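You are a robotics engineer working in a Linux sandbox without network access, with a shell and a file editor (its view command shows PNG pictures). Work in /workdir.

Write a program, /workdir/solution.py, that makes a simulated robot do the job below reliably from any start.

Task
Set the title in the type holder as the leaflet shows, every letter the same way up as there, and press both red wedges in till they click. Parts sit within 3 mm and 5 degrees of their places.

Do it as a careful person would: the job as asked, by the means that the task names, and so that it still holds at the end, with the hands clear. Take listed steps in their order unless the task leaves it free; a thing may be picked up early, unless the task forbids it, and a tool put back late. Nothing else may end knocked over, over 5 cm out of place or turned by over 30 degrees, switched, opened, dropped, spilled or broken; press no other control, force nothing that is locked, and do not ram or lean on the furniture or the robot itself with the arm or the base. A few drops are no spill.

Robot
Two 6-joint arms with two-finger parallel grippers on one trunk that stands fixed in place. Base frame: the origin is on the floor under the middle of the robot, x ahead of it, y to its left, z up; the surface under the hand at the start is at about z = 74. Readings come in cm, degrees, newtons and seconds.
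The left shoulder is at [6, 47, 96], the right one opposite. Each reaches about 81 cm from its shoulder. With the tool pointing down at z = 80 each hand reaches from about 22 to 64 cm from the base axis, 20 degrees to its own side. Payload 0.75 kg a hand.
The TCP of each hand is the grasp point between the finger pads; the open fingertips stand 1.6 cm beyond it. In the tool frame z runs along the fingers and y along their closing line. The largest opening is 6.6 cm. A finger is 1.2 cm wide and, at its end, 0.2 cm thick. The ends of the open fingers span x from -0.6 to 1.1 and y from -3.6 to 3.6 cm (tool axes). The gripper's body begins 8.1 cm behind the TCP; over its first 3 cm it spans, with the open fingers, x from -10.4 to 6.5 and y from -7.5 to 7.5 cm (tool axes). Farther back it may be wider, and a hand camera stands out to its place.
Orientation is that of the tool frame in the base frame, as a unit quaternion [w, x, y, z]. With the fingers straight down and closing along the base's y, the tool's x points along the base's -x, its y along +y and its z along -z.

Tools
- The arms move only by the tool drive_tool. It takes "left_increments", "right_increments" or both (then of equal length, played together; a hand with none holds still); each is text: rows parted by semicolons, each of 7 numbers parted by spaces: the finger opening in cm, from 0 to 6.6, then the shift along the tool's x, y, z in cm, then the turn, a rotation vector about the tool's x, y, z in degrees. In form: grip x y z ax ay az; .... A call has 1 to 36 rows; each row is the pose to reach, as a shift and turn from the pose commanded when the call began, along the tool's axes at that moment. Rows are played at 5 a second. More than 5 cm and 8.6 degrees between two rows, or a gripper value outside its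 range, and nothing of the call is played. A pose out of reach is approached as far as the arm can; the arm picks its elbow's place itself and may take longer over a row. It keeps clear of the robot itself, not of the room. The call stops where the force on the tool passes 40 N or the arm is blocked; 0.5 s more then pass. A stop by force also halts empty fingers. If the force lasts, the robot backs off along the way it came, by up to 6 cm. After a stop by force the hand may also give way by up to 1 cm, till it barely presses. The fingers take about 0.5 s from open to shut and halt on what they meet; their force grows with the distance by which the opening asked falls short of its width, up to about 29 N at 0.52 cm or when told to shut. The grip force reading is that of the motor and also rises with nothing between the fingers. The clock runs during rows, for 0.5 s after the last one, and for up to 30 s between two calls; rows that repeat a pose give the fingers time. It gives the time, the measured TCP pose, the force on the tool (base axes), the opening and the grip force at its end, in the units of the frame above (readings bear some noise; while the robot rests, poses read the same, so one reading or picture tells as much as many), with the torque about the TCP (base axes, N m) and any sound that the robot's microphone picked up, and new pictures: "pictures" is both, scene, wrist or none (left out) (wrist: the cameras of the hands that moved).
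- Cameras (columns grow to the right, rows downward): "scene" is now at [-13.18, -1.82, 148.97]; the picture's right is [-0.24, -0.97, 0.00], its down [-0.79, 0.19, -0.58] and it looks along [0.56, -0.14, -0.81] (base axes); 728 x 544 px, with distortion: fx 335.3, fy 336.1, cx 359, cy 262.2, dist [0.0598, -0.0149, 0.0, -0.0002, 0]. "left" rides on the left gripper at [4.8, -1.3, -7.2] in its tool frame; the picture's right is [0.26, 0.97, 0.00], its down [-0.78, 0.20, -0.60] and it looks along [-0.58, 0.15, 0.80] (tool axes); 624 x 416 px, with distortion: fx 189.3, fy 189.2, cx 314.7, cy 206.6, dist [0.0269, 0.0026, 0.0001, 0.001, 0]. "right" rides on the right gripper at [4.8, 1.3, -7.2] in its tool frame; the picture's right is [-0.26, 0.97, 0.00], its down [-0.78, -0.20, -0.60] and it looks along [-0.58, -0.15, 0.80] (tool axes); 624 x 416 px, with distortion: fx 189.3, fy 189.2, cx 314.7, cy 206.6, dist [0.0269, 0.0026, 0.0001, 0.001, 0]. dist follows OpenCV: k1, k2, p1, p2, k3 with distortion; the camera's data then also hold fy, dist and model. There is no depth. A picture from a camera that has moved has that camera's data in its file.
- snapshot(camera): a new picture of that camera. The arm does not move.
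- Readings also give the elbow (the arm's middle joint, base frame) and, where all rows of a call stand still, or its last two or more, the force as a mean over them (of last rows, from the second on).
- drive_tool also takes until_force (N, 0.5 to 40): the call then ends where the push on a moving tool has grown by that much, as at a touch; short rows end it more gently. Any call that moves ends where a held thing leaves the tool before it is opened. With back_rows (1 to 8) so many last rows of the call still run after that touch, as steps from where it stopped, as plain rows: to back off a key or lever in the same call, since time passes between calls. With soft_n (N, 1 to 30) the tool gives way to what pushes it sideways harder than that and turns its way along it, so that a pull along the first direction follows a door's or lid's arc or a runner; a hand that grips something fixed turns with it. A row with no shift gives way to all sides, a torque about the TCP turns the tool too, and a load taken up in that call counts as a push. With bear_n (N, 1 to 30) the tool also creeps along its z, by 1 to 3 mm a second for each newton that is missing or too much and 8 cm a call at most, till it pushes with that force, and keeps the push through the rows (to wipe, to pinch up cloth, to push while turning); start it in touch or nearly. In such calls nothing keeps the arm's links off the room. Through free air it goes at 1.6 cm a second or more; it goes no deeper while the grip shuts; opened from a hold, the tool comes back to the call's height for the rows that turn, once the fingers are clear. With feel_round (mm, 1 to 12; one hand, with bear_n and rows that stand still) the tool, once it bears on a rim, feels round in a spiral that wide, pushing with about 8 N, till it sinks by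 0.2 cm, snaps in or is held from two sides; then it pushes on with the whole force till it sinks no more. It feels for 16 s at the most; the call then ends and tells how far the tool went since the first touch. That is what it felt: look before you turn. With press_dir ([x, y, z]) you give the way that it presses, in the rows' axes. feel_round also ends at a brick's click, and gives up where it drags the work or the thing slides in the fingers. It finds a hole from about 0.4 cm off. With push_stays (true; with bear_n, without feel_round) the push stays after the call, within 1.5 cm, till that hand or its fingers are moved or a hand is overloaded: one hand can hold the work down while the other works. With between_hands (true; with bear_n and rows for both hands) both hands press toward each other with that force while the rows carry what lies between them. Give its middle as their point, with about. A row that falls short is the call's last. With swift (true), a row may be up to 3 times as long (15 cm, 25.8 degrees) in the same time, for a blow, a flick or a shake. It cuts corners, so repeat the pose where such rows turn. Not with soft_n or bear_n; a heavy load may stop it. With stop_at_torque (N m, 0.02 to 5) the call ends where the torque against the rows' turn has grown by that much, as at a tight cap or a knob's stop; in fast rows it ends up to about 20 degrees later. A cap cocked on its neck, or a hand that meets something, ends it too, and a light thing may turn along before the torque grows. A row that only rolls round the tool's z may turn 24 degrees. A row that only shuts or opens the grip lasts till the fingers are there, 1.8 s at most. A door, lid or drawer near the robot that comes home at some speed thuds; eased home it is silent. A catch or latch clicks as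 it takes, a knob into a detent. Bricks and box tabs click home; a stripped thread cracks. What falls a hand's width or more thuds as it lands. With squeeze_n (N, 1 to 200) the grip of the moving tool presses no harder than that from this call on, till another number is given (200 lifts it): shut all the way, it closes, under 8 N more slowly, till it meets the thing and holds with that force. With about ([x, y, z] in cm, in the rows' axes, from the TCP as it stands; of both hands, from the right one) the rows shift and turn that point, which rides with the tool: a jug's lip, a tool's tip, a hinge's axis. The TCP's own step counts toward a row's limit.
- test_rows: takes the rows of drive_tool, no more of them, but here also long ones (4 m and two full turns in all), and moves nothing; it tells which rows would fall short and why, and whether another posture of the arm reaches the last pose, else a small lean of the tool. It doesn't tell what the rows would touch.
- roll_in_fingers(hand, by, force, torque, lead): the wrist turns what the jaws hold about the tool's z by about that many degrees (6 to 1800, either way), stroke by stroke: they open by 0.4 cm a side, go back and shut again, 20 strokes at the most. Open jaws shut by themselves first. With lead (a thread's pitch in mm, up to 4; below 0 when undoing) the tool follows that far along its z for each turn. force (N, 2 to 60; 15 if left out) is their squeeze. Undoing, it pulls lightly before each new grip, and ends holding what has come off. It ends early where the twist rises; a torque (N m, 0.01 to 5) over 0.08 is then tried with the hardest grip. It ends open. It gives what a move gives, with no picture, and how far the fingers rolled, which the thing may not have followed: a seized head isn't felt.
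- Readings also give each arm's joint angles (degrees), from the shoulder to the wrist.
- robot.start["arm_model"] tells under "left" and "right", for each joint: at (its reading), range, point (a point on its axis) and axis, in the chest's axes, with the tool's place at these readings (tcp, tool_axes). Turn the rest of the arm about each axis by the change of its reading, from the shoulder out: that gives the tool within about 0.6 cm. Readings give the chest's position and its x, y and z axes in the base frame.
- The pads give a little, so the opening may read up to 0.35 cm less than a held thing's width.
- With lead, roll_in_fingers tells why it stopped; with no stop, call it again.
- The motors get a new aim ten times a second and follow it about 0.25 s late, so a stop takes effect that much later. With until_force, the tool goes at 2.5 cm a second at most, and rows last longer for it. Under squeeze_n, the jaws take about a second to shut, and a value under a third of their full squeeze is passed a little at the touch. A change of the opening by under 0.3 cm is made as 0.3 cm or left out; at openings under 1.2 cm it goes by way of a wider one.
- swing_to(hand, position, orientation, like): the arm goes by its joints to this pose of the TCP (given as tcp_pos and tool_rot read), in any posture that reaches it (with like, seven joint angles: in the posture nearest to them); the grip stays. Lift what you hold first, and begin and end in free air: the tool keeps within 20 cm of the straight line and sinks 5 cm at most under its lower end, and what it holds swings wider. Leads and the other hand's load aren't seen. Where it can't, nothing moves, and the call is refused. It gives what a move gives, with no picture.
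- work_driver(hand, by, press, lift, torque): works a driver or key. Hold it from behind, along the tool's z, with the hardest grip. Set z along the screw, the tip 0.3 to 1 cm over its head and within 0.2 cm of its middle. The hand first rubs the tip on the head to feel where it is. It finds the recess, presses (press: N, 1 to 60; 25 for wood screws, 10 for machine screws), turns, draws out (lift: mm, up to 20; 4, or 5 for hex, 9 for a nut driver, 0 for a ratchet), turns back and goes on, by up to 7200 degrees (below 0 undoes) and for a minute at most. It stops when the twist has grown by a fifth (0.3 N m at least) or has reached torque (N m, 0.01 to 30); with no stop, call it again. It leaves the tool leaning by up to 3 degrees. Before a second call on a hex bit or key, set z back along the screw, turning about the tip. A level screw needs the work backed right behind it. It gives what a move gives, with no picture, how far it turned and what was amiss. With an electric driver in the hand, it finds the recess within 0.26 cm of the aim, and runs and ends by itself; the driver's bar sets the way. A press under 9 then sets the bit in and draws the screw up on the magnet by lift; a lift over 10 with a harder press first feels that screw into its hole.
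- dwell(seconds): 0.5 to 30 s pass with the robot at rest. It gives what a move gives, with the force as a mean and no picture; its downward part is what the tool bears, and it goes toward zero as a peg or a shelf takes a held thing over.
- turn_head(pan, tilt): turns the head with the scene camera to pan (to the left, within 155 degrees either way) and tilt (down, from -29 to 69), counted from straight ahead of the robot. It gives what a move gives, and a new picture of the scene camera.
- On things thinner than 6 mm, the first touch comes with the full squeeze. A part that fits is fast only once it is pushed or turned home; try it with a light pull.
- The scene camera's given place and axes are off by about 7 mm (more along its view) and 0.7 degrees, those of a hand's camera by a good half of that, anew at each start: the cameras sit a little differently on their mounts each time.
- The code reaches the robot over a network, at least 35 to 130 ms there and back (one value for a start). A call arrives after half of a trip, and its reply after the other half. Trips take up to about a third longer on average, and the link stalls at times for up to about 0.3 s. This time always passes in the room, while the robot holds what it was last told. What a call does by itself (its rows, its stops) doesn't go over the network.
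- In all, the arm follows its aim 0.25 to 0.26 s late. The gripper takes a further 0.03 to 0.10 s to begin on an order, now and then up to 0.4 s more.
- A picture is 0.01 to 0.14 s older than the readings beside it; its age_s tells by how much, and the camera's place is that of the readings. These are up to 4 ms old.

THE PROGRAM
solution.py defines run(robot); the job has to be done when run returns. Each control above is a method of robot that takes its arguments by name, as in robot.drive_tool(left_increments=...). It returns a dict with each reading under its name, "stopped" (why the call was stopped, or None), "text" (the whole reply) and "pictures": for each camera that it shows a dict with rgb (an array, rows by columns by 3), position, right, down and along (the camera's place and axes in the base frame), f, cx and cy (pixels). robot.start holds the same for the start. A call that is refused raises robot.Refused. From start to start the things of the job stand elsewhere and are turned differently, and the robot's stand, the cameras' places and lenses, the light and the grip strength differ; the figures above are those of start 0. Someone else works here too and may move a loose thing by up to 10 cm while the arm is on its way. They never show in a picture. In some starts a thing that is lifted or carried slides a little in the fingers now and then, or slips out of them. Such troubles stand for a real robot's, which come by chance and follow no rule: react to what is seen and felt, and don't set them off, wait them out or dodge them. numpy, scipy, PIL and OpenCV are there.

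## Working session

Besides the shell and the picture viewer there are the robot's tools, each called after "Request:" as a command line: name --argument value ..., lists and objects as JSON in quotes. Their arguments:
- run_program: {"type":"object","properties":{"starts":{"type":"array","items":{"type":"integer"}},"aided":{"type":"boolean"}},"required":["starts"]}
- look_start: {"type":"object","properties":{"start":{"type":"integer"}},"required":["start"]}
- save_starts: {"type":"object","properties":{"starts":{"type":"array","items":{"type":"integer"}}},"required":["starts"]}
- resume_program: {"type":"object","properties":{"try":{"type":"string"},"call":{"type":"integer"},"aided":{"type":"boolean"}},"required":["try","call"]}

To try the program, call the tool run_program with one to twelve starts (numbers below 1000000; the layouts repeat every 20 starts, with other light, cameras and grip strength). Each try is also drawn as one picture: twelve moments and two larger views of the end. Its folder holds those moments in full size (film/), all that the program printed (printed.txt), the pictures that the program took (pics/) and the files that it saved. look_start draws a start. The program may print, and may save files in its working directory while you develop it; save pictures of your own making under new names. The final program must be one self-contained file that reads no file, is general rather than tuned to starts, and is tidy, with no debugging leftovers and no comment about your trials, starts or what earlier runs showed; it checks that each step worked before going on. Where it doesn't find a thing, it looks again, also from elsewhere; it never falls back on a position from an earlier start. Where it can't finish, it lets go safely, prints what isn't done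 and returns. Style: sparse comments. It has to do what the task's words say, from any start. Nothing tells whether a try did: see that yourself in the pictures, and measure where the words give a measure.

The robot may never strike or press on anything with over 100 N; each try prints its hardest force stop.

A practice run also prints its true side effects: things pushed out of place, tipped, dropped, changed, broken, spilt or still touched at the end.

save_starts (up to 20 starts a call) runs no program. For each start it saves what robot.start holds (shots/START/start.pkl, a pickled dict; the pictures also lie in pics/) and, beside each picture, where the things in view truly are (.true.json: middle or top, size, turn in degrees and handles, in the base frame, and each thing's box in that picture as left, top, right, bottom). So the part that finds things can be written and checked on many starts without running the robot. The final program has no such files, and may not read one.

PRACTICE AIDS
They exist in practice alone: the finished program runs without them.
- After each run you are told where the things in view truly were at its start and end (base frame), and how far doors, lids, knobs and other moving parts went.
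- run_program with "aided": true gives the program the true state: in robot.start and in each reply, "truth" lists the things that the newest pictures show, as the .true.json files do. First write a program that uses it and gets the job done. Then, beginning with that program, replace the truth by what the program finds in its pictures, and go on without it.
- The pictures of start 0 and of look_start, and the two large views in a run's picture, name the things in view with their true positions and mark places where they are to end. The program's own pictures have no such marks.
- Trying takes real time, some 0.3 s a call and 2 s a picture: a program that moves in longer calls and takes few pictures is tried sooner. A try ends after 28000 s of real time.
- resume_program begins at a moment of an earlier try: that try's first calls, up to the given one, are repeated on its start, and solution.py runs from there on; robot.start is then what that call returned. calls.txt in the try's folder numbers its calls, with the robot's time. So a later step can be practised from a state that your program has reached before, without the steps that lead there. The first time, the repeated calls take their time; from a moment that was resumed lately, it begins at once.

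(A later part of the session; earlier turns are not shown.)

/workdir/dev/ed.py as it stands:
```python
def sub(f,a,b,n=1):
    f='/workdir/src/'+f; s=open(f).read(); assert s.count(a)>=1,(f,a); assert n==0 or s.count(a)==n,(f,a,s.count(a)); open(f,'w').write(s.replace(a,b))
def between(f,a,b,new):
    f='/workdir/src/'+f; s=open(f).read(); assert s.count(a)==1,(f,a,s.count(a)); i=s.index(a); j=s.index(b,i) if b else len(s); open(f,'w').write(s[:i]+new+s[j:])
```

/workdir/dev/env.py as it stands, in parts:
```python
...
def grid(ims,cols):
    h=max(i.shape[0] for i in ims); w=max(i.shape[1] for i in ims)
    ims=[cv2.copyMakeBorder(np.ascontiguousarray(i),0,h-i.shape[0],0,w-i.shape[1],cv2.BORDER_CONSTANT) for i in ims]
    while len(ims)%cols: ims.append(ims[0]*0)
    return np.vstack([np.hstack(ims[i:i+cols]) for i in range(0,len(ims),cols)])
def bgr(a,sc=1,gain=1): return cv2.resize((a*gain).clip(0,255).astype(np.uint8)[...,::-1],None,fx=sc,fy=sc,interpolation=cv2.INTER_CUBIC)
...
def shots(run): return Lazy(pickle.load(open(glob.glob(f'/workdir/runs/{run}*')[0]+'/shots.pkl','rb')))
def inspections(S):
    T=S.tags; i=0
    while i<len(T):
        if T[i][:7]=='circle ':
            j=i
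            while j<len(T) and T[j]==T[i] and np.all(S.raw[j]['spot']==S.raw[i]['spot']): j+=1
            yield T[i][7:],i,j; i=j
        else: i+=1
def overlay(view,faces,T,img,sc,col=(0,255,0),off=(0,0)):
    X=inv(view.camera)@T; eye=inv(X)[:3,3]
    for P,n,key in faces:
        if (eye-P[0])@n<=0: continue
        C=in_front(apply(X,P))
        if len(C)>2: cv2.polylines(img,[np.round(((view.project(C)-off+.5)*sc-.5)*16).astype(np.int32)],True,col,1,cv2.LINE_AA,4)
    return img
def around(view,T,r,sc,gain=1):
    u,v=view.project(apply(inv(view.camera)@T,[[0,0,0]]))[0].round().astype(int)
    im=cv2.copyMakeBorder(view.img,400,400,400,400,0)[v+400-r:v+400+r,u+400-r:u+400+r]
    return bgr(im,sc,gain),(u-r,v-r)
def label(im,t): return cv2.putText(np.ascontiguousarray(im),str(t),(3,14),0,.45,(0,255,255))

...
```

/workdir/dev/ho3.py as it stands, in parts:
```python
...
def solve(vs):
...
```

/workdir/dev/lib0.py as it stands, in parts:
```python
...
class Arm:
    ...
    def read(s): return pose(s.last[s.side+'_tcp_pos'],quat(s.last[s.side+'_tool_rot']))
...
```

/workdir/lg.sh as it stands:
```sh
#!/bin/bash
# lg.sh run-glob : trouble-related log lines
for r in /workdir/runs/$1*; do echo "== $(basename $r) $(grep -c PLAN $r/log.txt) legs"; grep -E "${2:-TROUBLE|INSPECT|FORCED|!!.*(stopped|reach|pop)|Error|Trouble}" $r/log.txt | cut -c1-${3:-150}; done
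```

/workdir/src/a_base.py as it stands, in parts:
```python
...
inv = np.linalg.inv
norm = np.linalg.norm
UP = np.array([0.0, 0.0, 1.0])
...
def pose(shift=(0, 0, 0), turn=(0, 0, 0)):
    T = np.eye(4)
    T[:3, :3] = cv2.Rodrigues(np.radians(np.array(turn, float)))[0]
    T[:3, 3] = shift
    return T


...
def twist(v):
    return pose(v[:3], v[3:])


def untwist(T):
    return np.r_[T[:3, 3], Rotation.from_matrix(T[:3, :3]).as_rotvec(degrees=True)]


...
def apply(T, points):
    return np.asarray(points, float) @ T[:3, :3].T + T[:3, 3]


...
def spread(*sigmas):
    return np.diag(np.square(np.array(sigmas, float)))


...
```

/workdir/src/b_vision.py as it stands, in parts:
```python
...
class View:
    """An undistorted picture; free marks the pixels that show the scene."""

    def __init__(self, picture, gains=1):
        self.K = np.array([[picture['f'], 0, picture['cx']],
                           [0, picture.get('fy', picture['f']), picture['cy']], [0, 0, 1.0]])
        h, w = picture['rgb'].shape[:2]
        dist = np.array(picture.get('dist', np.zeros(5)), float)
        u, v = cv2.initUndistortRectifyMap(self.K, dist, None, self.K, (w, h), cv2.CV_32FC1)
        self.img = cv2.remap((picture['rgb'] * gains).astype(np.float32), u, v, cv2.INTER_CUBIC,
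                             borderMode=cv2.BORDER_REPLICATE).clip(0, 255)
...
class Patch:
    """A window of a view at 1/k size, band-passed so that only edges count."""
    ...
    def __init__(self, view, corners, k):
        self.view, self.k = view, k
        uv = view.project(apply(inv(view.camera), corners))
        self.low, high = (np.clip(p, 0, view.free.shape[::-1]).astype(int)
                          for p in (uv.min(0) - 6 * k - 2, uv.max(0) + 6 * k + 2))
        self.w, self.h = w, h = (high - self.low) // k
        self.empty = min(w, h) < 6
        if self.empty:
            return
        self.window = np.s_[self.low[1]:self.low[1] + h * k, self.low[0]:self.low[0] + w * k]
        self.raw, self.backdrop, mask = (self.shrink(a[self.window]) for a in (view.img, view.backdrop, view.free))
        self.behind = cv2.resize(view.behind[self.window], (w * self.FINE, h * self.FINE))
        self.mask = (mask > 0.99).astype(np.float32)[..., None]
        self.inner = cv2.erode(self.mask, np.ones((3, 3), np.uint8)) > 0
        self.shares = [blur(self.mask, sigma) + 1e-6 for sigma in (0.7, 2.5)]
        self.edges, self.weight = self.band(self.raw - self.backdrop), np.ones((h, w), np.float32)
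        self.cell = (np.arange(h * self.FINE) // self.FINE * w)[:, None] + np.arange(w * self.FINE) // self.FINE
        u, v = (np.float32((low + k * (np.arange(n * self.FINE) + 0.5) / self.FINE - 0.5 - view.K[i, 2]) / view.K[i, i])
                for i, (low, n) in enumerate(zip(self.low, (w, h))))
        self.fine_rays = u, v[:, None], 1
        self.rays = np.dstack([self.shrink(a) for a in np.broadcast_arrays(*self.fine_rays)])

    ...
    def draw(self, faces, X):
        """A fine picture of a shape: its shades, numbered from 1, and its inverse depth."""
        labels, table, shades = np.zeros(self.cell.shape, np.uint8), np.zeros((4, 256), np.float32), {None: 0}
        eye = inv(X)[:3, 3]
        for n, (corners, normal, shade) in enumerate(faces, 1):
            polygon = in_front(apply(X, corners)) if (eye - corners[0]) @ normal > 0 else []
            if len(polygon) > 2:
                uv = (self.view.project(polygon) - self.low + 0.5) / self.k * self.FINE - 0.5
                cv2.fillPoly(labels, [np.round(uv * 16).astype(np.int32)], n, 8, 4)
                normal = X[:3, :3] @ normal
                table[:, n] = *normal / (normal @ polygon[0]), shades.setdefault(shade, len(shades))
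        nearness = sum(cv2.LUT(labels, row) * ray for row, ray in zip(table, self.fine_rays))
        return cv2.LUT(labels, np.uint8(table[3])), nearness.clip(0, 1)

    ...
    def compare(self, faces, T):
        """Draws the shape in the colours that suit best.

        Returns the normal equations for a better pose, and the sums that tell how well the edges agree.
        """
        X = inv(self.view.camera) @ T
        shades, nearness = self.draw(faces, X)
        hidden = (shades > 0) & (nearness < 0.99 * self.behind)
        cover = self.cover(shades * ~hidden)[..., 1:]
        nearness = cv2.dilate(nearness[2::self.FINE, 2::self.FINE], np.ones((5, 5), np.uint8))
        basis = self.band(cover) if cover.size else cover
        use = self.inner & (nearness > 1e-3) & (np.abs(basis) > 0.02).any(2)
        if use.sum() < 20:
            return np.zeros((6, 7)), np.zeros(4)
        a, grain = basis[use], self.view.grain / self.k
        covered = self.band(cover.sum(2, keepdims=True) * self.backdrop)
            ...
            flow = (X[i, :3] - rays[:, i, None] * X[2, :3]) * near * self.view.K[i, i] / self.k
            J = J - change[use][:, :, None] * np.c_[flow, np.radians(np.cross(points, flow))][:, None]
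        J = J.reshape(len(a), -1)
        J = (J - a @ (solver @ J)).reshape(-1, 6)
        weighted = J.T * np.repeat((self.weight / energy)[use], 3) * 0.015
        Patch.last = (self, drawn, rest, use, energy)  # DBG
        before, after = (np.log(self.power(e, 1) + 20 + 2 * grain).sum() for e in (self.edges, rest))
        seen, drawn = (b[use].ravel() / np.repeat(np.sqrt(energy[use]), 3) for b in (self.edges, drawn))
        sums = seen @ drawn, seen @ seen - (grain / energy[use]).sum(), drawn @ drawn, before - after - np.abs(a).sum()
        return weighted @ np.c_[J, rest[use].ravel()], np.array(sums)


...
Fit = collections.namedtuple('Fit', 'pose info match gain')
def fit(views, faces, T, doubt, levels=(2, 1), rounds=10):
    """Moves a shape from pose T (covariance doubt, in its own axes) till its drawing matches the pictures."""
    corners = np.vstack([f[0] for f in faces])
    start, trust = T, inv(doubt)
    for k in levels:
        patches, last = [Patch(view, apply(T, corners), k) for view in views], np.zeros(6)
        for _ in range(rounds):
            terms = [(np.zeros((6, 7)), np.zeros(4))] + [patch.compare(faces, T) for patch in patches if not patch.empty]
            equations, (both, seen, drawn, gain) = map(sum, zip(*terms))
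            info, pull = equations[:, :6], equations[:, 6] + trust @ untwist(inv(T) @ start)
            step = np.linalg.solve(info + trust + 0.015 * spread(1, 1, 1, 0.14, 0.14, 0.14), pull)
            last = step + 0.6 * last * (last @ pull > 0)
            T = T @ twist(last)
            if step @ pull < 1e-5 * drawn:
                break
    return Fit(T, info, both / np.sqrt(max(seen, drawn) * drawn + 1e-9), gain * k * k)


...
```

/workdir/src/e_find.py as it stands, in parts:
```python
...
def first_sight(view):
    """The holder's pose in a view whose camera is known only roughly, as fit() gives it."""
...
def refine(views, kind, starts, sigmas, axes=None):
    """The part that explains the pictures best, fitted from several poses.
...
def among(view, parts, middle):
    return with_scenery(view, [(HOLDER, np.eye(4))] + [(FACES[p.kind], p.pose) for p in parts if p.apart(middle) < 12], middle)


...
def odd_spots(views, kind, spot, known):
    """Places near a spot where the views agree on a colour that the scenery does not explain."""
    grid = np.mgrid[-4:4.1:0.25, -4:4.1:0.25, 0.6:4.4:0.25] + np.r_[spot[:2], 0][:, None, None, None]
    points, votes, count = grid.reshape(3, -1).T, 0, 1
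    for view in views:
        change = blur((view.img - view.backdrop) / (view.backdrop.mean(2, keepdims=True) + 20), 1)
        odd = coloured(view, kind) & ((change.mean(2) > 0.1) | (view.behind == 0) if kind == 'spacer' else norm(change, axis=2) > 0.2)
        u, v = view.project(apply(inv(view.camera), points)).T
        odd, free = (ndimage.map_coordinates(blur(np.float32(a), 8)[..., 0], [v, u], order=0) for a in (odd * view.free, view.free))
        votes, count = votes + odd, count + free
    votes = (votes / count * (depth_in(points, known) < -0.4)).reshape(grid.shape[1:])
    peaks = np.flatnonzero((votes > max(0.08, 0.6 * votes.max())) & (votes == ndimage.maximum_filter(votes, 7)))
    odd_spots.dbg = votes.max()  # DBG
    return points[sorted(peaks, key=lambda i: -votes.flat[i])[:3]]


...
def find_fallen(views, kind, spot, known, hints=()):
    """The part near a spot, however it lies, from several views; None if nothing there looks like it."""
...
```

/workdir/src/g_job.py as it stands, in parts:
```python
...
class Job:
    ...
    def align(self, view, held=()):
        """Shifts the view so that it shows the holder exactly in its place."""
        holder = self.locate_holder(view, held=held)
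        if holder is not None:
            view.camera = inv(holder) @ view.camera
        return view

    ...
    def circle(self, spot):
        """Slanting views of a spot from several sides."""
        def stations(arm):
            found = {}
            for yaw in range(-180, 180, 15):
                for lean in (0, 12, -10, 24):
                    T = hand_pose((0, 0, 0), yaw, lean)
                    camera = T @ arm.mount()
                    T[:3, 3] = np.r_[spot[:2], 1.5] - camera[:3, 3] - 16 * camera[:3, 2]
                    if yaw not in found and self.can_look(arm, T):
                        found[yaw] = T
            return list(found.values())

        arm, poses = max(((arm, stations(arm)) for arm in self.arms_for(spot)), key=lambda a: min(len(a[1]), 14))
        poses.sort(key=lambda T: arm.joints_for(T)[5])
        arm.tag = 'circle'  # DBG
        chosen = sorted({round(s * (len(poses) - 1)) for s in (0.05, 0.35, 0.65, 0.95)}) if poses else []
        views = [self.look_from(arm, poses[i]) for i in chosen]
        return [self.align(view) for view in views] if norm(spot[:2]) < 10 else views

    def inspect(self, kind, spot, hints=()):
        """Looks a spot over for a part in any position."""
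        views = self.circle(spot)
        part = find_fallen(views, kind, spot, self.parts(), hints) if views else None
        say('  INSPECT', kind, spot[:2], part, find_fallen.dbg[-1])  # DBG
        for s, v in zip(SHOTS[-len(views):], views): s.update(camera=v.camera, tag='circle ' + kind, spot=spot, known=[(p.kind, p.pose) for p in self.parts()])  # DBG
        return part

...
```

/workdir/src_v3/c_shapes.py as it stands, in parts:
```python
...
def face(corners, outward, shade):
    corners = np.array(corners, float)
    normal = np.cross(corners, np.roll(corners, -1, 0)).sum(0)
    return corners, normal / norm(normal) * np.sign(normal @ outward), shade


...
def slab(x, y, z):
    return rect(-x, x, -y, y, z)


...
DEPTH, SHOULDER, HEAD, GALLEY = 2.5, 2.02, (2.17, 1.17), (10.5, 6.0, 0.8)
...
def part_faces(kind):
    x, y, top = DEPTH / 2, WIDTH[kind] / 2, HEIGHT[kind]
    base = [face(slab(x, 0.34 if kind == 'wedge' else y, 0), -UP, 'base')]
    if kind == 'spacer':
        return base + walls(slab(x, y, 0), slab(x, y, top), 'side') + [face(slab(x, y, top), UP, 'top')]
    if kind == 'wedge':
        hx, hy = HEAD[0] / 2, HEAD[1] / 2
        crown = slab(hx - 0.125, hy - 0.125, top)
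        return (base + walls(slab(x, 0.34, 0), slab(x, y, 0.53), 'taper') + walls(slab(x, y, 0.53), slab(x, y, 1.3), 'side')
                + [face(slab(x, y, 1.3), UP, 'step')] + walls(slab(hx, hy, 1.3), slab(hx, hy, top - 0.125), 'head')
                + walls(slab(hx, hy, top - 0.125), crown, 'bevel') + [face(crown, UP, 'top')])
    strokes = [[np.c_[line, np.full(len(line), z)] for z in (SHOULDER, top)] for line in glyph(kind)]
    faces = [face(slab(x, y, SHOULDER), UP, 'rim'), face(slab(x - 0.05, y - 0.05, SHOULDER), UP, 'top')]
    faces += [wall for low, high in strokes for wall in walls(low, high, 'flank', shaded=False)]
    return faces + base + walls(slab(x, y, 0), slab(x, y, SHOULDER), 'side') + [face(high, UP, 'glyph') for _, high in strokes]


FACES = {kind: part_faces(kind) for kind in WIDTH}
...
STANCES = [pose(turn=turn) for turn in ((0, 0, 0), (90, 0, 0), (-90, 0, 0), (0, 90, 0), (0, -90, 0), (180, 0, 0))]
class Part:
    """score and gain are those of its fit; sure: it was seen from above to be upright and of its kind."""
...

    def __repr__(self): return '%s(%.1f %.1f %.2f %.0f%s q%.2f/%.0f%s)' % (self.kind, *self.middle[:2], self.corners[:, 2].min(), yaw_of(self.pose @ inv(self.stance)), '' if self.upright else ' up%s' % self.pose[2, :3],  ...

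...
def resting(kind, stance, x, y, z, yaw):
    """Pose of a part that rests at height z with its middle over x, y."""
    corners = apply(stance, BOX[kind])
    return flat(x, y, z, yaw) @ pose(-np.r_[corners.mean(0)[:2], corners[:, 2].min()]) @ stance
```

Request:
run_program --starts '[19,2,1,8]' --aided true

```text
start 19: the program ran to its end; ended at 1274 s after 560 calls; force stops 0; side effects: none; picture: runs/018_start19/film.png
truly, at the start (base frame, cm): brass letter middle [40.4, -26.8, 76.0], turned -78.0 degrees; brass letter middle [52.8, 20.1, 76.0], turned -92.0 degrees; brass letter middle [49.5, -18.6, 76.0], turned 10.0 degrees; brass letter middle [57.5, 13.5, 76.0], turned -101.0 degrees; brass letter middle [46.9, 14.7, 76.0], turned -96.0 degrees; brass letter middle [44.2, -19.8, 76.0], turned -75.0 degrees; type spacer middle [52.2, 14.1, 75.7], turned 178.0 degrees; brass letter middle [39.1, -20.9, 76.0], turned -76.0 degrees; brass letter middle [58.2, 19.5, 76.0], turned -96.0 degrees; brass letter middle [50.8, -24.5, 76.0], turned -73.0 degrees; brass letter middle [45.5, -25.7, 76.0], turned 14.0 degrees; type spacer middle [47.6, 20.6, 75.7], turned -96.0 degrees; locking wedge middle [63.5, 18.9, 76.4], turned -100.0 degrees; locking wedge middle [56.0, -23.3, 76.4], turned -78.0 degrees; type galley middle [47.5, -22.1, 74.4], turned -78.0 degrees; type galley middle [55.2, 16.8, 74.4], turned -96.0 degrees
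truly, at the end (base frame, cm): 
crash can't multiply sequence by non-int of type 'numpy.bool'

start 2: the program ran to its end; ended at 688 s after 281 calls; force stops 0; side effects: none; picture: runs/018_start2/film.png
truly, at the start (base frame, cm): brass letter middle [40.2, -20.7, 76.0], turned -120.0 degrees; brass letter middle [53.9, 22.8, 76.0], turned -118.0 degrees; brass letter middle [52.5, -20.9, 76.0], turned -32.0 degrees; brass letter middle [55.3, 14.9, 76.0], turned -127.0 degrees; brass letter middle [46.2, 20.5, 76.0], turned -122.0 degrees; brass letter middle [47.9, -18.2, 76.0], turned -117.0 degrees; type spacer middle [50.7, 17.7, 75.7], turned 152.0 degrees; brass letter middle [43.3, -15.5, 76.0], turned -118.0 degrees; brass letter middle [58.5, 20.0, 76.0], turned -122.0 degrees; brass letter middle [49.5, -26.1, 76.0], turned -115.0 degrees; brass letter middle [44.8, -23.4, 76.0], turned -28.0 degrees; type spacer middle [49.4, 25.6, 75.7], turned -122.0 degrees; locking wedge middle [63.0, 17.2, 76.4], turned -126.0 degrees; locking wedge middle [54.0, -28.8, 76.4], turned -120.0 degrees; front cover middle [41.1, 66.0, 78.4], turned -90.0 degrees; ruled block middle [44.7, 66.0, 78.4], turned -90.0 degrees
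truly, at the end (base frame, cm): brass letter middle [52.7, -9.5, 76.1], turned -90.0 degrees; brass letter middle [53.9, 22.8, 76.0], turned -118.0 degrees; brass letter middle [52.7, -5.5, 76.1], turned -90.0 degrees; brass letter middle [52.7, -3.5, 76.1], turned -90.0 degrees; brass letter middle [52.7, -1.8, 76.1], turned -90.0 degrees; brass letter middle [52.7, -0.1, 76.1], turned -90.0 degrees; type spacer middle [50.7, 17.7, 75.7], turned 152.0 degrees; brass letter middle [43.3, -15.5, 76.0], turned -118.0 degrees; brass letter middle [58.5, 20.0, 76.0], turned -122.0 degrees; brass letter middle [49.5, -26.1, 76.0], turned -115.0 degrees; brass letter middle [52.7, -7.6, 76.1], turned -90.0 degrees; type spacer middle [49.4, 25.6, 75.7], turned -122.0 degrees; locking wedge middle [63.0, 17.2, 76.4], turned -126.0 degrees; locking wedge middle [50.6, -34.6, 74.7], turned 81.0 degrees; guide block middle [51.3, -38.7, 78.3], turned -10.0 degrees; type galley middle [48.7, -22.2, 74.4], turned -120.0 degrees
Stopped: a wedge cannot be found. Not set: wedge, spacer, M, E, M, O, spacer, wedge.

start 1: the program ran to its end; ended at 1260 s after 544 calls; force stops 0; side effects: none; picture: runs/018_start1/film.png
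truly, at the start (base frame, cm): brass letter middle [44.7, -28.7, 76.0], turned -92.0 degrees; brass letter middle [36.2, 16.6, 76.0], turned -75.0 degrees; brass letter middle [55.6, -23.1, 76.0], turned -4.0 degrees; brass letter middle [42.7, 11.8, 76.0], turned -84.0 degrees; brass letter middle [32.2, 9.7, 76.0], turned -79.0 degrees; brass letter middle [50.2, -22.9, 76.0], turned -89.0 degrees; type spacer middle [37.4, 10.7, 75.7], turned -165.0 degrees; brass letter middle [44.9, -22.7, 76.0], turned -90.0 degrees; brass letter middle [41.5, 17.6, 76.0], turned -79.0 degrees; brass letter middle [55.4, -29.1, 76.0], turned -87.0 degrees; brass letter middle [50.0, -28.9, 76.0], turned 0.0 degrees; type spacer middle [31.0, 15.6, 75.7], turned -79.0 degrees; locking wedge middle [46.8, 18.7, 76.4], turned -83.0 degrees; locking wedge middle [60.7, -29.3, 76.4], turned -92.0 degrees; type galley middle [39.5, 14.2, 74.4], turned -79.0 degrees; type galley middle [52.8, -26.0, 74.4], turned -92.0 degrees
truly, at the end (base frame, cm): brass letter middle [52.7, -9.5, 76.1], turned -90.0 degrees; brass letter middle [48.3, -1.6, 76.1], turned -90.0 degrees; brass letter middle [52.7, -5.5, 76.1], turned -90.0 degrees; brass letter middle [52.7, -3.5, 76.1], turned -90.0 degrees; brass letter middle [52.7, -1.8, 76.1], turned -90.0 degrees; brass letter middle [52.7, -0.1, 76.1], turned -90.0 degrees; type spacer middle [48.3, -9.7, 75.8], turned -90.0 degrees; brass letter middle [48.3, -7.9, 76.1], turned -90.0 degrees; brass letter middle [48.3, -5.9, 76.1], turned -90.0 degrees; brass letter middle [48.3, -3.9, 76.1], turned -90.0 degrees; brass letter middle [52.7, -7.6, 76.1], turned -90.0 degrees; type spacer middle [48.3, 0.2, 75.8], turned 90.0 degrees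; locking wedge middle [52.7, 1.6, 76.6], turned -91.0 degrees; locking wedge middle [48.3, 1.7, 76.6], turned 90.0 degrees; type galley middle [39.5, 14.2, 74.4], turned -79.0 degrees; guide block middle [53.0, -40.2, 78.3], turned 0.0 degrees
The title is set and both wedges have clicked.

start 8: the program ran to its end; ended at 117 s after 39 calls; force stops 0; side effects: none; picture: runs/018_start8/film.png
truly, at the start (base frame, cm): brass letter middle [36.6, -28.5, 76.0], turned -70.0 degrees; brass letter middle [47.6, 20.5, 76.0], turned -108.0 degrees; brass letter middle [44.6, -19.2, 76.0], turned 18.0 degrees; brass letter middle [50.4, 13.0, 76.0], turned -117.0 degrees; brass letter middle [40.5, 16.9, 76.0], turned -112.0 degrees; brass letter middle [39.5, -21.1, 76.0], turned -67.0 degrees; type spacer middle [45.4, 15.0, 75.7], turned 162.0 degrees; brass letter middle [34.5, -22.9, 76.0], turned -68.0 degrees; brass letter middle [52.6, 18.6, 76.0], turned -112.0 degrees; brass letter middle [46.7, -24.8, 76.0], turned -65.0 degrees; brass letter middle [41.6, -26.7, 76.0], turned 22.0 degrees; type spacer middle [42.7, 22.5, 75.7], turned -112.0 degrees; locking wedge middle [57.5, 16.6, 76.4], turned -116.0 degrees; locking wedge middle [51.6, -22.9, 76.4], turned -70.0 degrees; type galley middle [43.1, -22.9, 74.4], turned -70.0 degrees; type galley middle [49.0, 16.8, 74.4], turned -112.0 degrees
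truly, at the end (base frame, cm): brass letter middle [36.6, -28.5, 76.0], turned -70.0 degrees; brass letter middle [47.6, 20.5, 76.0], turned -108.0 degrees; brass letter middle [44.6, -19.2, 76.0], turned 18.0 degrees; brass letter middle [50.4, 13.0, 76.0], turned -117.0 degrees; brass letter middle [40.5, 16.9, 76.0], turned -112.0 degrees; brass letter middle [39.5, -21.1, 76.0], turned -67.0 degrees; type spacer middle [45.4, 15.0, 75.7], turned 162.0 degrees; brass letter middle [34.5, -22.9, 76.0], turned -68.0 degrees; brass letter middle [52.6, 18.6, 76.0], turned -112.0 degrees; brass letter middle [46.7, -24.8, 76.0], turned -65.0 degrees; brass letter middle [41.6, -26.7, 76.0], turned 22.0 degrees; type spacer middle [42.7, 22.5, 75.7], turned -112.0 degrees; locking wedge middle [57.5, 16.6, 76.4], turned -116.0 degrees; locking wedge middle [51.6, -22.9, 76.4], turned -70.0 degrees; type galley middle [43.1, -22.9, 74.4], turned -70.0 degrees; type galley middle [49.0, 16.8, 74.4], turned -112.0 degrees
Stopped: the left hand cannot make out the holder. Not set: P, O, C, K, E, T, wedge, spacer, M, E, M, O, spacer, wedge.
```

```bash
cd /workdir && tail -12 runs/018_start19/log.txt | cut -c1-160; ./lg.sh 018_start19 "TROUBLE|INSPECT|FORCED|!!.*(stopped|reach|pop)" 110 | grep -v FORCED | tail -32; echo; grep -E "first look|holder|mount|galley" runs/018_start8/log.txt | cut -c1-120
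```

```text
                        ~~~~~~~~~~~~~^^
  File "solution.py", line 1726, in next_leg
    say('PLAN', '%.1f' % cost, part, grasp, goal is not None and Part(part.kind, goal))  # DBG
    ~~~^^^^^^^^^^^^^^^^^^^^^^^^^^^^^^^^^^^^^^^^^^^^^^^^^^^^^^^^^^^^^^^^^^^^^^^^^^^^^^^^
  File "solution.py", line 19, in say
    def say(*a): print(*a, file=open('log.txt', 'a'))  # DBG
                 ~~~~~^^^^^^^^^^^^^^^^^^^^^^^^^^^^^^^
  File "solution.py", line 541, in __repr__
    def __repr__(self): return '%s(%.1f %.1f %.2f %.0f%s q%.2f/%.0f%s)' % (self.kind, *self.middle[:2], self.corners[:, 2].min(), yaw_of(self.pose @ inv(self.st
                                                                                                                                                                
TypeError: can't multiply sequence by non-int of type 'numpy.bool'

== 018_start19 35 legs
TROUBLE dropped at [ -9.87 -22.89   6.35] pick P
TROUBLE dropped at [ -4.59 -21.5    6.4 ] pick O
TROUBLE dropped at [ -4.8  -21.65   6.21] pick O
TROUBLE dropped at [-12.12  -4.78   6.81] put T
   !! 440.5 [] stopped in row 9 (left hand): the held thing left the tool; the commanded pose is now the measu
TROUBLE dropped at [0.2  2.62 6.43] insert T
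  INSPECT T [-6.9   2.82] T(-7.3 2.7 0.01 145 up[-0.01 -1.   -0.01] q0.62/1789) [0.62 1.79 0.57 1.62]
  INSPECT T [-10.85   0.28] T(-10.9 0.1 -0.11 -179 up[-0.04 -1.   -0.01] q0.68/2376) [0.68 2.38 0.68 2.12]
TROUBLE dropped at [-11.9   -5.47   7.31] pick wedge
TROUBLE not picked
TROUBLE not picked
TROUBLE dropped at [-11.41   0.48   7.1 ] pick wedge
TROUBLE dropped at [-2.94 24.68  6.46] pick spacer
TROUBLE dropped at [-10.61   6.03   6.37] put spacer
  INSPECT spacer [-10.67   7.64] spacer(-10.7 7.7 -0.42 5 up[-0.   -0.98  0.19] q0.69/978) [0.69 0.98 0.69 0.9
TROUBLE not picked
TROUBLE not picked

mount right [ 0.05  0.13  0.04 -0.09  0.07 -0.2 ] 0.93 980
mount left [ 0.53 -0.29 -0.54 -0.18  0.35  0.08] 0.95 923
holder 0.84 0.87 [49.21 -3.85 73.94] 0.0
galley 0.79 [-1.41 20.52] -22
galley 0.79 [ -7.55 -18.69] 22
first look 0.76 [ 1.39 -0.25  0.29  0.48  2.8  -3.2 ]
  holder [-0.06  0.07 -0.06 -0.72 -0.26  0.27] 0.74 2.6
  holder [ 0.08 -0.18 -0.26 -0.23  0.17 -0.29] 0.72 2.0
  holder [-0.14  0.07 -0.02  0.12  0.17  0.  ] 0.72 1.0
first look 0.59 [-0.48  0.44 -0.3   1.59  1.93  0.4 ]
  holder [-0.09 -0.2  -0.05 -0.48  0.65 -0.38] 0.60 1.8
first look 0.58 [-0.31  0.42 -0.32  1.54  2.09  0.23]
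  holder [ 0.03  0.26 -0.21  0.19  0.04  0.11] 0.59 1.3
first look 0.57 [-0.22  0.51 -0.67  1.15  1.97  0.73]
  holder [-0.26 -0.25  0.13 -0.47  1.15 -0.27] 0.73 4.7
  holder [ 0.03 -0.   -0.    0.14  0.38  0.08] 0.73 1.2
  holder [ 0.01  0.01 -0.02  0.38  0.02 -0.04] 0.55 1.3
first look 0.57 [-0.37  0.31 -0.35  1.5   1.8   0.17]
  holder [-0.21  0.01 -0.32 -0.25  0.83 -0.21] 0.52 1.7
first look 0.60 [-0.46  0.58 -0.97  0.17  4.29  0.39]
  holder [-0.03  0.2   0.02  0.15 -1.07  0.14] 0.61 3.7
  holder [ 0.05  0.06  0.1   0.84 -0.27  0.32] 0.59 4.2
first look 0.59 [-0.27  0.37 -0.32  1.4   2.12  0.13]
  holder [ 0.01  0.24 -0.16  0.31  0.05  0.22] 0.56 1.3
first look 0.56 [-0.21  0.49 -0.63  1.29  1.82  0.84]
  holder [ 0.13 -0.29  0.2  -0.42 -0.29 -0.31] 0.11 2.9
first look 0.76 [-0.27  0.56 -0.43  0.96  2.78  0.89]
  holder [ 0.15  0.15 -0.2   0.52 -0.51  0.32] 0.52 2.1
first look 0.52 [-0.45  0.4  -0.4   1.52  2.11  0.45]
first look 0.61 [-0.37  0.31 -0.38  1.44  2.3   0.33]
  holder [-0.19 -0.03 -0.21 -0.19  0.37 -0.2 ] 0.54 0.8
first look 0.60 [-0.44  0.58 -0.92  0.25  4.2   0.7 ]
    raise Trouble('the %s hand cannot make out the holder' % arm.side)
<run_path>.Trouble: the left hand cannot make out the holder
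```

```bash
cd /workdir && n=$(grep -n "FORCED" runs/018_start2/log.txt | tail -1 | cut -d: -f1); sed -n "$n,\$p" runs/018_start2/log.txt | grep -v " mv " | cut -c1-200 | head -30; ./lg.sh "018_start1\b" "" 110 | grep -v FORCED; grep -E "TROUBLE|INSPECT" runs/018_start1/log.txt | cut -c1-110
```

```text
FORCED lift
TROUBLE dropped at [  3.35 -24.72   6.74] pick wedge
  seen [M(-0.9 -22.0 0.80 -26 q0.76/1596!)]
  INSPECT wedge [  0.25 -31.16] None [ 0.41 -0.26  0.4  -0.25]
  INSPECT wedge [  3.35 -24.72] None [ 0.38 -0.58  0.37 -0.6 ]
  seen [M(-1.0 -22.1 0.77 -25 q0.75/1254!), M(-7.3 -11.3 0.73 -30 q0.50/676!)]
  seen [M(-1.0 -21.9 0.78 -25 q0.66/1630!)]
  seen []
  seen [M(-1.0 -22.0 0.78 -26 q0.61/1536!)]
  seen [M(-7.2 -11.5 0.83 -29 q0.63/1822!)]
  seen []
  seen [M(-1.0 -22.1 0.88 -24 q0.65/732!), M(-7.3 -11.5 0.81 -27 q0.61/962!)]
  seen []
  seen [M(-7.2 -11.5 0.72 -28 q0.82/1499!), M(-1.1 -22.1 0.76 -25 q0.70/1287!)]
  seen []
  seen []
  seen [M(-7.2 -11.6 0.74 -28 q0.76/1841!)]
  seen []
  seen []
  seen [M(-7.3 -11.6 0.84 -27 q0.73/1231!)]
  seen []
  seen [spacer(0.2 21.7 0.83 62 q0.79/1026!), E(8.0 24.2 0.76 -32 q0.70/1142!)]
  seen [spacer(0.3 21.8 0.83 62 q0.74/817!), E(8.0 24.2 0.76 -32 q0.69/1060!)]
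  seen []
  seen []
  seen [spacer(0.2 21.8 0.82 62 q0.88/1888!), O(3.4 26.9 0.76 -29 q0.83/1702!), spacer(-1.1 29.7 0.83 -31 q0.73/678!), wedge(12.4 21.4 0.75 -35 q0.68/420!)]
  seen [wedge(12.4 21.4 0.80 -36 q0.87/506!), E(8.0 24.2 0.79 -30 q0.78/1133!), O(3.4 27.0 0.76 -26 q0.71/1289!)]
  seen [spacer(0.2 21.8 0.83 62 q0.83/1640!), E(8.0 24.1 0.76 -31 q0.70/2393!), spacer(-1.2 29.7 0.82 -31 q0.74/1338!)]
  seen []
  seen [spacer(-1.1 29.8 0.82 -32 q0.82/1811!), spacer(0.2 21.9 0.81 62 q0.72/2325!), O(3.4 27.0 0.78 -27 q0.78/2411!), E(8.0 24.1 0.74 -32 q0.72/2466!)]
== 018_start1\b*  legs
TROUBLE dropped at [ -5.57 -24.62   6.68] pick P
TROUBLE dropped at [-11.79  -4.59   6.33] pick C
TROUBLE dropped at [-11.56   4.6    6.5 ] pick K
  INSPECT K [-10.94   0.68] K(-10.8 0.6 -0.13 125 up[ 0.04  0.03 -1.  ] q0.61/990) [0.61 0.99 0.62 0.99]
  INSPECT K [-11.28   0.35] K(-11.1 0.2 -0.05 -177 up[ 1.   -0.01  0.  ] q0.68/1779) [0.68 1.78 0.57 0.96]
  INSPECT K [-10.88  -0.32] K(-10.9 -0.2 -0.17 -119 up[ 1.   -0.02  0.03] q0.67/1698) [0.67 1.7  0.61 1.3 ]
TROUBLE dropped at [-12.19  -5.2    6.16] put K
  INSPECT K [-13.61  -3.48] K(-13.7 -3.4 -0.27 -164 up[-0.02 -1.   -0.04] q0.66/1343) [0.66 1.34 0.63 1.13]
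TROUBLE dropped at [-3.74 22.61  7.01] pick wedge
TROUBLE dropped at [-11.95   4.98   6.34] pick spacer
TROUBLE dropped at [-11.74   5.26   6.57] pick spacer
TROUBLE dropped at [ 10.2  -25.54   7.29] pick wedge
  INSPECT wedge [  9.98 -21.88] wedge(9.9 -22.3 0.66 132 up[-1.   -0.01 -0.09] q0.66/782) [0.66 0.78 0.65 0.78grep: /workdir/runs/018_start1\b*/log.txt: No such file or directory
grep: /workdir/runs/018_start1\b*/log.txt: No such file or directory
```

```bash
cd /workdir && cat > dev/t.py <<'EOF'
exec(open('dev/env.py').read())
S=shots('018_start8'); idx=[i for i,t in enumerate(S.tags) if t=='calibrate']; ims=[]
for n in (idx[4],idx[5]):
    v=S[n]; ims.append(label(bgr(v.img,.85),n))
S=shots('018_start2'); k,i,j=list(inspections(S))[0]; print(k,i,j)
for n in (i-1,i,i+1,j-1):
    v=S[n]; ims.append(label(bgr(v.img,.85),n))
cv2.imwrite('v/a.png',grid(ims,2))
EOF
OMP_NUM_THREADS=1 python3 dev/t.py
```

```text
wedge 71 75
```

View /workdir/v/a.png

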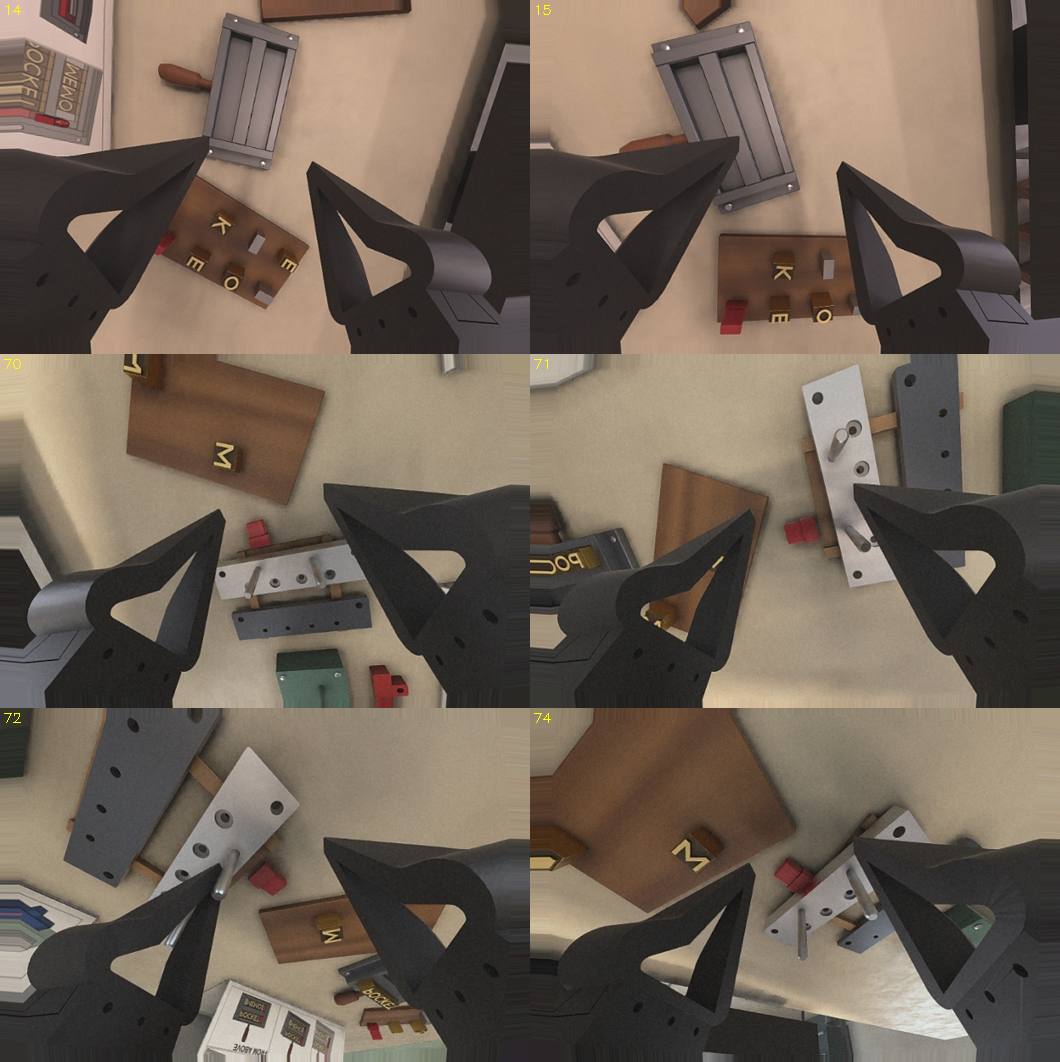

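```bash
cd /workdir && cat > dev/t.py <<'EOF'
exec(open('dev/env.py').read())
S=shots('018_start2'); vs=[S[n] for n in range(71,75)]; known=[Part(k,T) for k,T in vs[0].known]; spot=vs[0].spot
print(find_fallen(vs,'wedge',spot,known),find_fallen.dbg)
T=resting('wedge',STANCES[1],0.1,-30.6,0,0); ims=[]
for v in vs:
    w=among(v,known,np.r_[spot[:2],2])
    p=refine([w],'wedge',[resting('wedge',STANCES[1],0.1+x,-30.6+y,0,a) for a in(-10,170) for x in(-.7,0,.7) for y in (-.7,0,.7)],(1,1,.1,2,2,20)); print(p)
    im,off=around(v,pose((0.1,-30.6,.7)),40,3); ims.append(overlay(v,FACES['wedge'],p.pose,np.ascontiguousarray(im),3,off=off))
S=shots('018_start8'); idx=[i for i,t in enumerate(S.tags) if t=='calibrate']
v=S[idx[5]]; f=first_sight(v); print(f.match,f.gain); P,drawn,rest,use,en=Patch.last
a=grid(ims,4); b=np.hstack([bgr(128+x*4*use[...,None],1.3) for x in (P.edges,drawn,rest)])
cv2.imwrite('v/a.png',grid([a,b],1))
EOF
OMP_NUM_THREADS=1 python3 dev/t.py
```

```text
None [[array([ -0.  , -31.16,   0.85])], np.float32(0.65947086), array([0.42, 3.42, 0.46, 3.5 ]), array([0.4 , 1.39, 0.41, 1.36]), array([0.48, 1.72, 0.48, 1.76]), array([ 0.41, -0.26,  0.4 , -0.25])]
wedge(0.0 -31.2 -0.00 -180 up[-0.  1.  0.] q0.72/176)
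wedge(-0.2 -31.3 -0.00 -177 up[0. 1. 0.] q0.73/139)
wedge(-0.0 -30.4 -0.01 171 up[ 0.  1. -0.] q0.56/-53)
wedge(0.4 -30.5 0.01 173 up[0. 1. 0.] q0.57/55)
0.5807282062892701 10055.69140625
```

View /workdir/v/a.png

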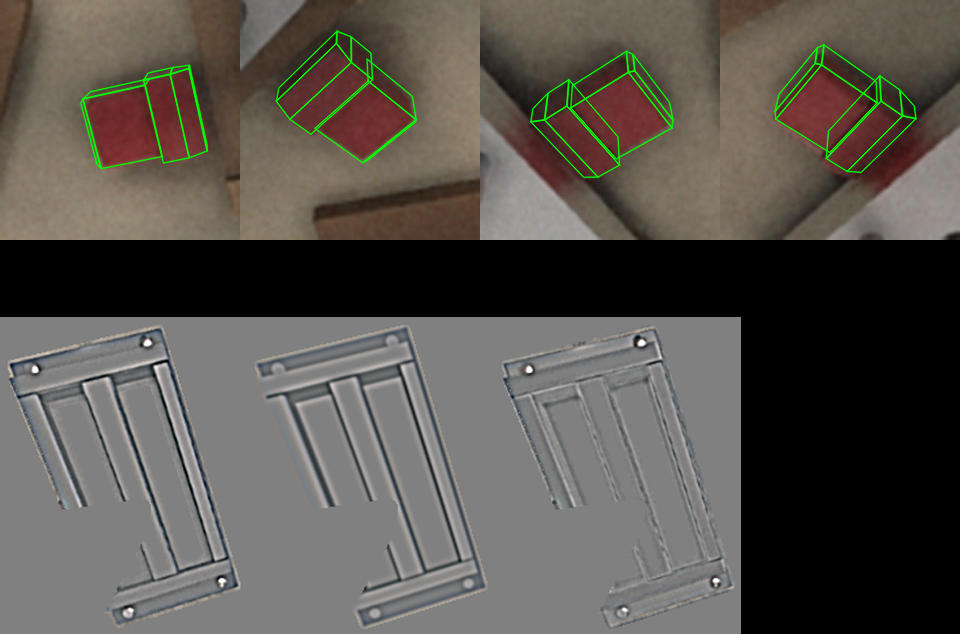

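```bash
cd /workdir; for f in runs/01[5678]*/log.txt; do echo -n "$(echo $f | cut -c6-16) "; grep "^  holder" $f | awk '{print $(NF-1)}' | sort -n | awk '{a[NR]=$1} END{printf "%s %s %s %s | ", a[1],a[2],a[int(NR/10)+1],a[int(NR/2)]}'; done; echo; python3 - <<'EOF'
exec(open('/workdir/dev/ed.py').read())
b='b_vision.py'
sub(b,"""    \"\"\"An undistorted picture; free marks the pixels that show the scene.\"\"\"
""","""    \"\"\"An undistorted picture; free marks the pixels that show the scene, slack is how far the camera may be off.\"\"\"
    slack = 0.001
""")
sub(b,"np.zeros((4, 256), np.float32), {None: 0}","np.zeros((4, 256), np.float32), {None: 0, 'dark': 1}")
sub(b,"""        X = inv(self.view.camera) @ T
        shades, nearness = self.draw(faces, X)
""","""        if self.empty:
            return np.zeros((6, 7)), np.zeros(4)
        X = inv(self.view.camera) @ T
        shades, nearness = self.draw(faces, X)
""")
sub(b,"""        sums = seen @ drawn, seen @ seen - (grain / energy[use]).sum(), drawn @ drawn, before - after - np.abs(a).sum()
""","""        owed = float(os.environ.get('OC', 1.3)) * np.abs([a[:, 0], a[:, 1:].sum(1)]).sum()
        sums = seen @ drawn, seen @ seen - (grain / energy[use]).sum(), drawn @ drawn, before - after - owed
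""")
between(b,"    start, trust = T, inv(doubt)","    return Fit(",'''    start, trust, shifts = T, inv(doubt), np.zeros((len(views), 3))
    ties = np.array([np.eye(3) / view.slack ** 2 for view in views])
    for k in levels:
        patches = [Patch(view, apply(T, corners + shift), k) for view, shift in zip(views, shifts)]
        last = np.zeros(6)
        for _ in range(rounds):
            terms = [patch.compare(faces, T @ pose(shift)) for patch, shift in zip(patches, shifts)]
            equations, sums = map(np.array, zip(*terms))
            both, seen, drawn, gain = sums.sum(0)
            # Each view's own shift is solved for and taken out of the equations.
            own = np.linalg.solve(equations[:, :3, :3] + ties, equations[:, :3] - ties @ shifts[..., None] * np.eye(7)[6])
            equations = (equations - equations[..., :3] @ own).sum(0)
            info, pull = equations[:, :6], equations[:, 6] + trust @ untwist(inv(T) @ start)
            step = np.linalg.solve(info + trust + 0.015 * spread(1, 1, 1, 0.14, 0.14, 0.14), pull)
            last = step + 0.6 * last * (last @ pull > 0)
            T, moves = T @ twist(last), own @ np.r_[-step, 1]
            shifts += moves
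            if step @ pull < 1e-5 * drawn and norm(moves) < 0.02:
                break
''')
sub('c_shapes.py',"face(slab(x - 0.05, y - 0.05, SHOULDER), UP, 'top')","face(slab(x - 0.05, y - 0.05, SHOULDER), UP, 'dark')")
g='g_job.py'
sub(g,"""            view.camera = inv(holder) @ view.camera
""","""            view.camera, view.slack = inv(holder) @ view.camera, min(view.slack, 0.07)
""")
sub(g,"""        return [self.align(view) for view in views] if norm(spot[:2]) < 10 else views
""","""        for view in views:
            view.slack = 0.35
            if norm(spot[:2]) < 10:
                self.align(view)
        return views
""")
sub(g,"s.update(camera=v.camera, tag=","s.update(camera=v.camera, slack=v.slack, tag=")
sub('c_shapes.py',"'!' * self.sure)","'!' * int(self.sure))")
EOF
cat dev/fa2.py; cat > dev/t.py <<'EOF'
exec(open('dev/env.py').read())
S=shots('018_start2')
for k,i,j in inspections(S):
  vs=[S[n] for n in range(i,j)]; known=[Part(k,T) for k,T in vs[0].known]; spot=vs[0].spot
  for v in vs: v.slack=.35
  print(k,find_fallen(vs,k,spot,known),find_fallen.dbg[1:])
EOF
OMP_NUM_THREADS=1 python3 dev/t.py
```

```text
015_start0/ 0.61 0.61 0.62 0.67 | 015_start10 0.51 0.52 0.59 0.74 | 015_start11 0.64 0.65 0.68 0.71 | 016_start14 0.56 0.60 0.60 0.69 | 016_start15 0.56 0.58 0.58 0.69 | 017_start16 0.11 0.30 0.37 0.57 | 017_start17 0.17 0.37 0.38 0.60 | 017_start18 0.45 0.48 0.51 0.65 | 018_start1/ 0.33 0.45 0.50 0.62 | 018_start19 0.27 0.30 0.32 0.50 | 018_start2/ 0.57 0.60 0.60 0.62 | 018_start8/ 0.11 0.52 0.52 0.59 | 
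exec(open('dev/fa0.py').read())
ims=[]; good=n=0
for run in sys.argv[2:]:
  for kind,v,V,known,c,t in cases(run):
    t0=time.time(); p=find_fallen(V,kind,V[0].spot,known); d=find_fallen.dbg
    e=p.middle-c if p else c*0+9; dt=tilt_of(p.pose)-t['tilt'] if p else 99
    if kind=='spacer' and p: dt=min(dt,180-tilt_of(p.pose)-t['tilt'],key=abs)
    dy=((np.degrees(np.arctan2(p.pose[1,1],p.pose[0,1]))-180-t['yaw'])+90)%180-90 if p else 0
    ok=norm(e)<.6 and abs(dt)<10; good+=ok; n+=1
    print(run[-2:],kind[:2],'OK ' if ok else 'BAD','t%d'%t['tilt'],c[:2].round(),'v',norm(d[0]-c,axis=1).round(1),'%.2f'%d[1],'e%.1f'%norm(e),'%.0f %.0f'%(dt,dy),d[-1],'%.0fs'%(time.time()-t0))
    if p and not ok:
        for w in V:
            im,off=around(w,pose(c),30,2.2,1.2); ims.append(label(overlay(w,FACES[kind],p.pose,np.ascontiguousarray(im),2.2,off=off),run[-2:]+kind))
print(good,n)
if ims: cv2.imwrite(sys.argv[1],grid(ims[:40],8))
wedge wedge(0.0 -31.4 -0.40 -179 up[-0.06  0.99 -0.13] q0.42/821) [np.float32(0.65947086), array([0.4 , 3.69, 0.47, 4.17], dtype=float32), array([0.4 , 2.11, 0.38, 2.1 ], dtype=float32), array([0.5 , 3.44, 0.5 , 3.43], dtype=float32), array([0.42, 0.82, 0.42, 0.8 ], dtype=float32)]
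wedge None [np.float32(0.2274385), array([0.24, 1.23, 0.32, 0.95], dtype=float32), array([0.4 , 1.2 , 0.28, 1.18], dtype=float32), array([0.4 , 1.1 , 0.39, 1.07], dtype=float32), array([0.42, 0.11, 0.38, 0.16], dtype=float32)]
```

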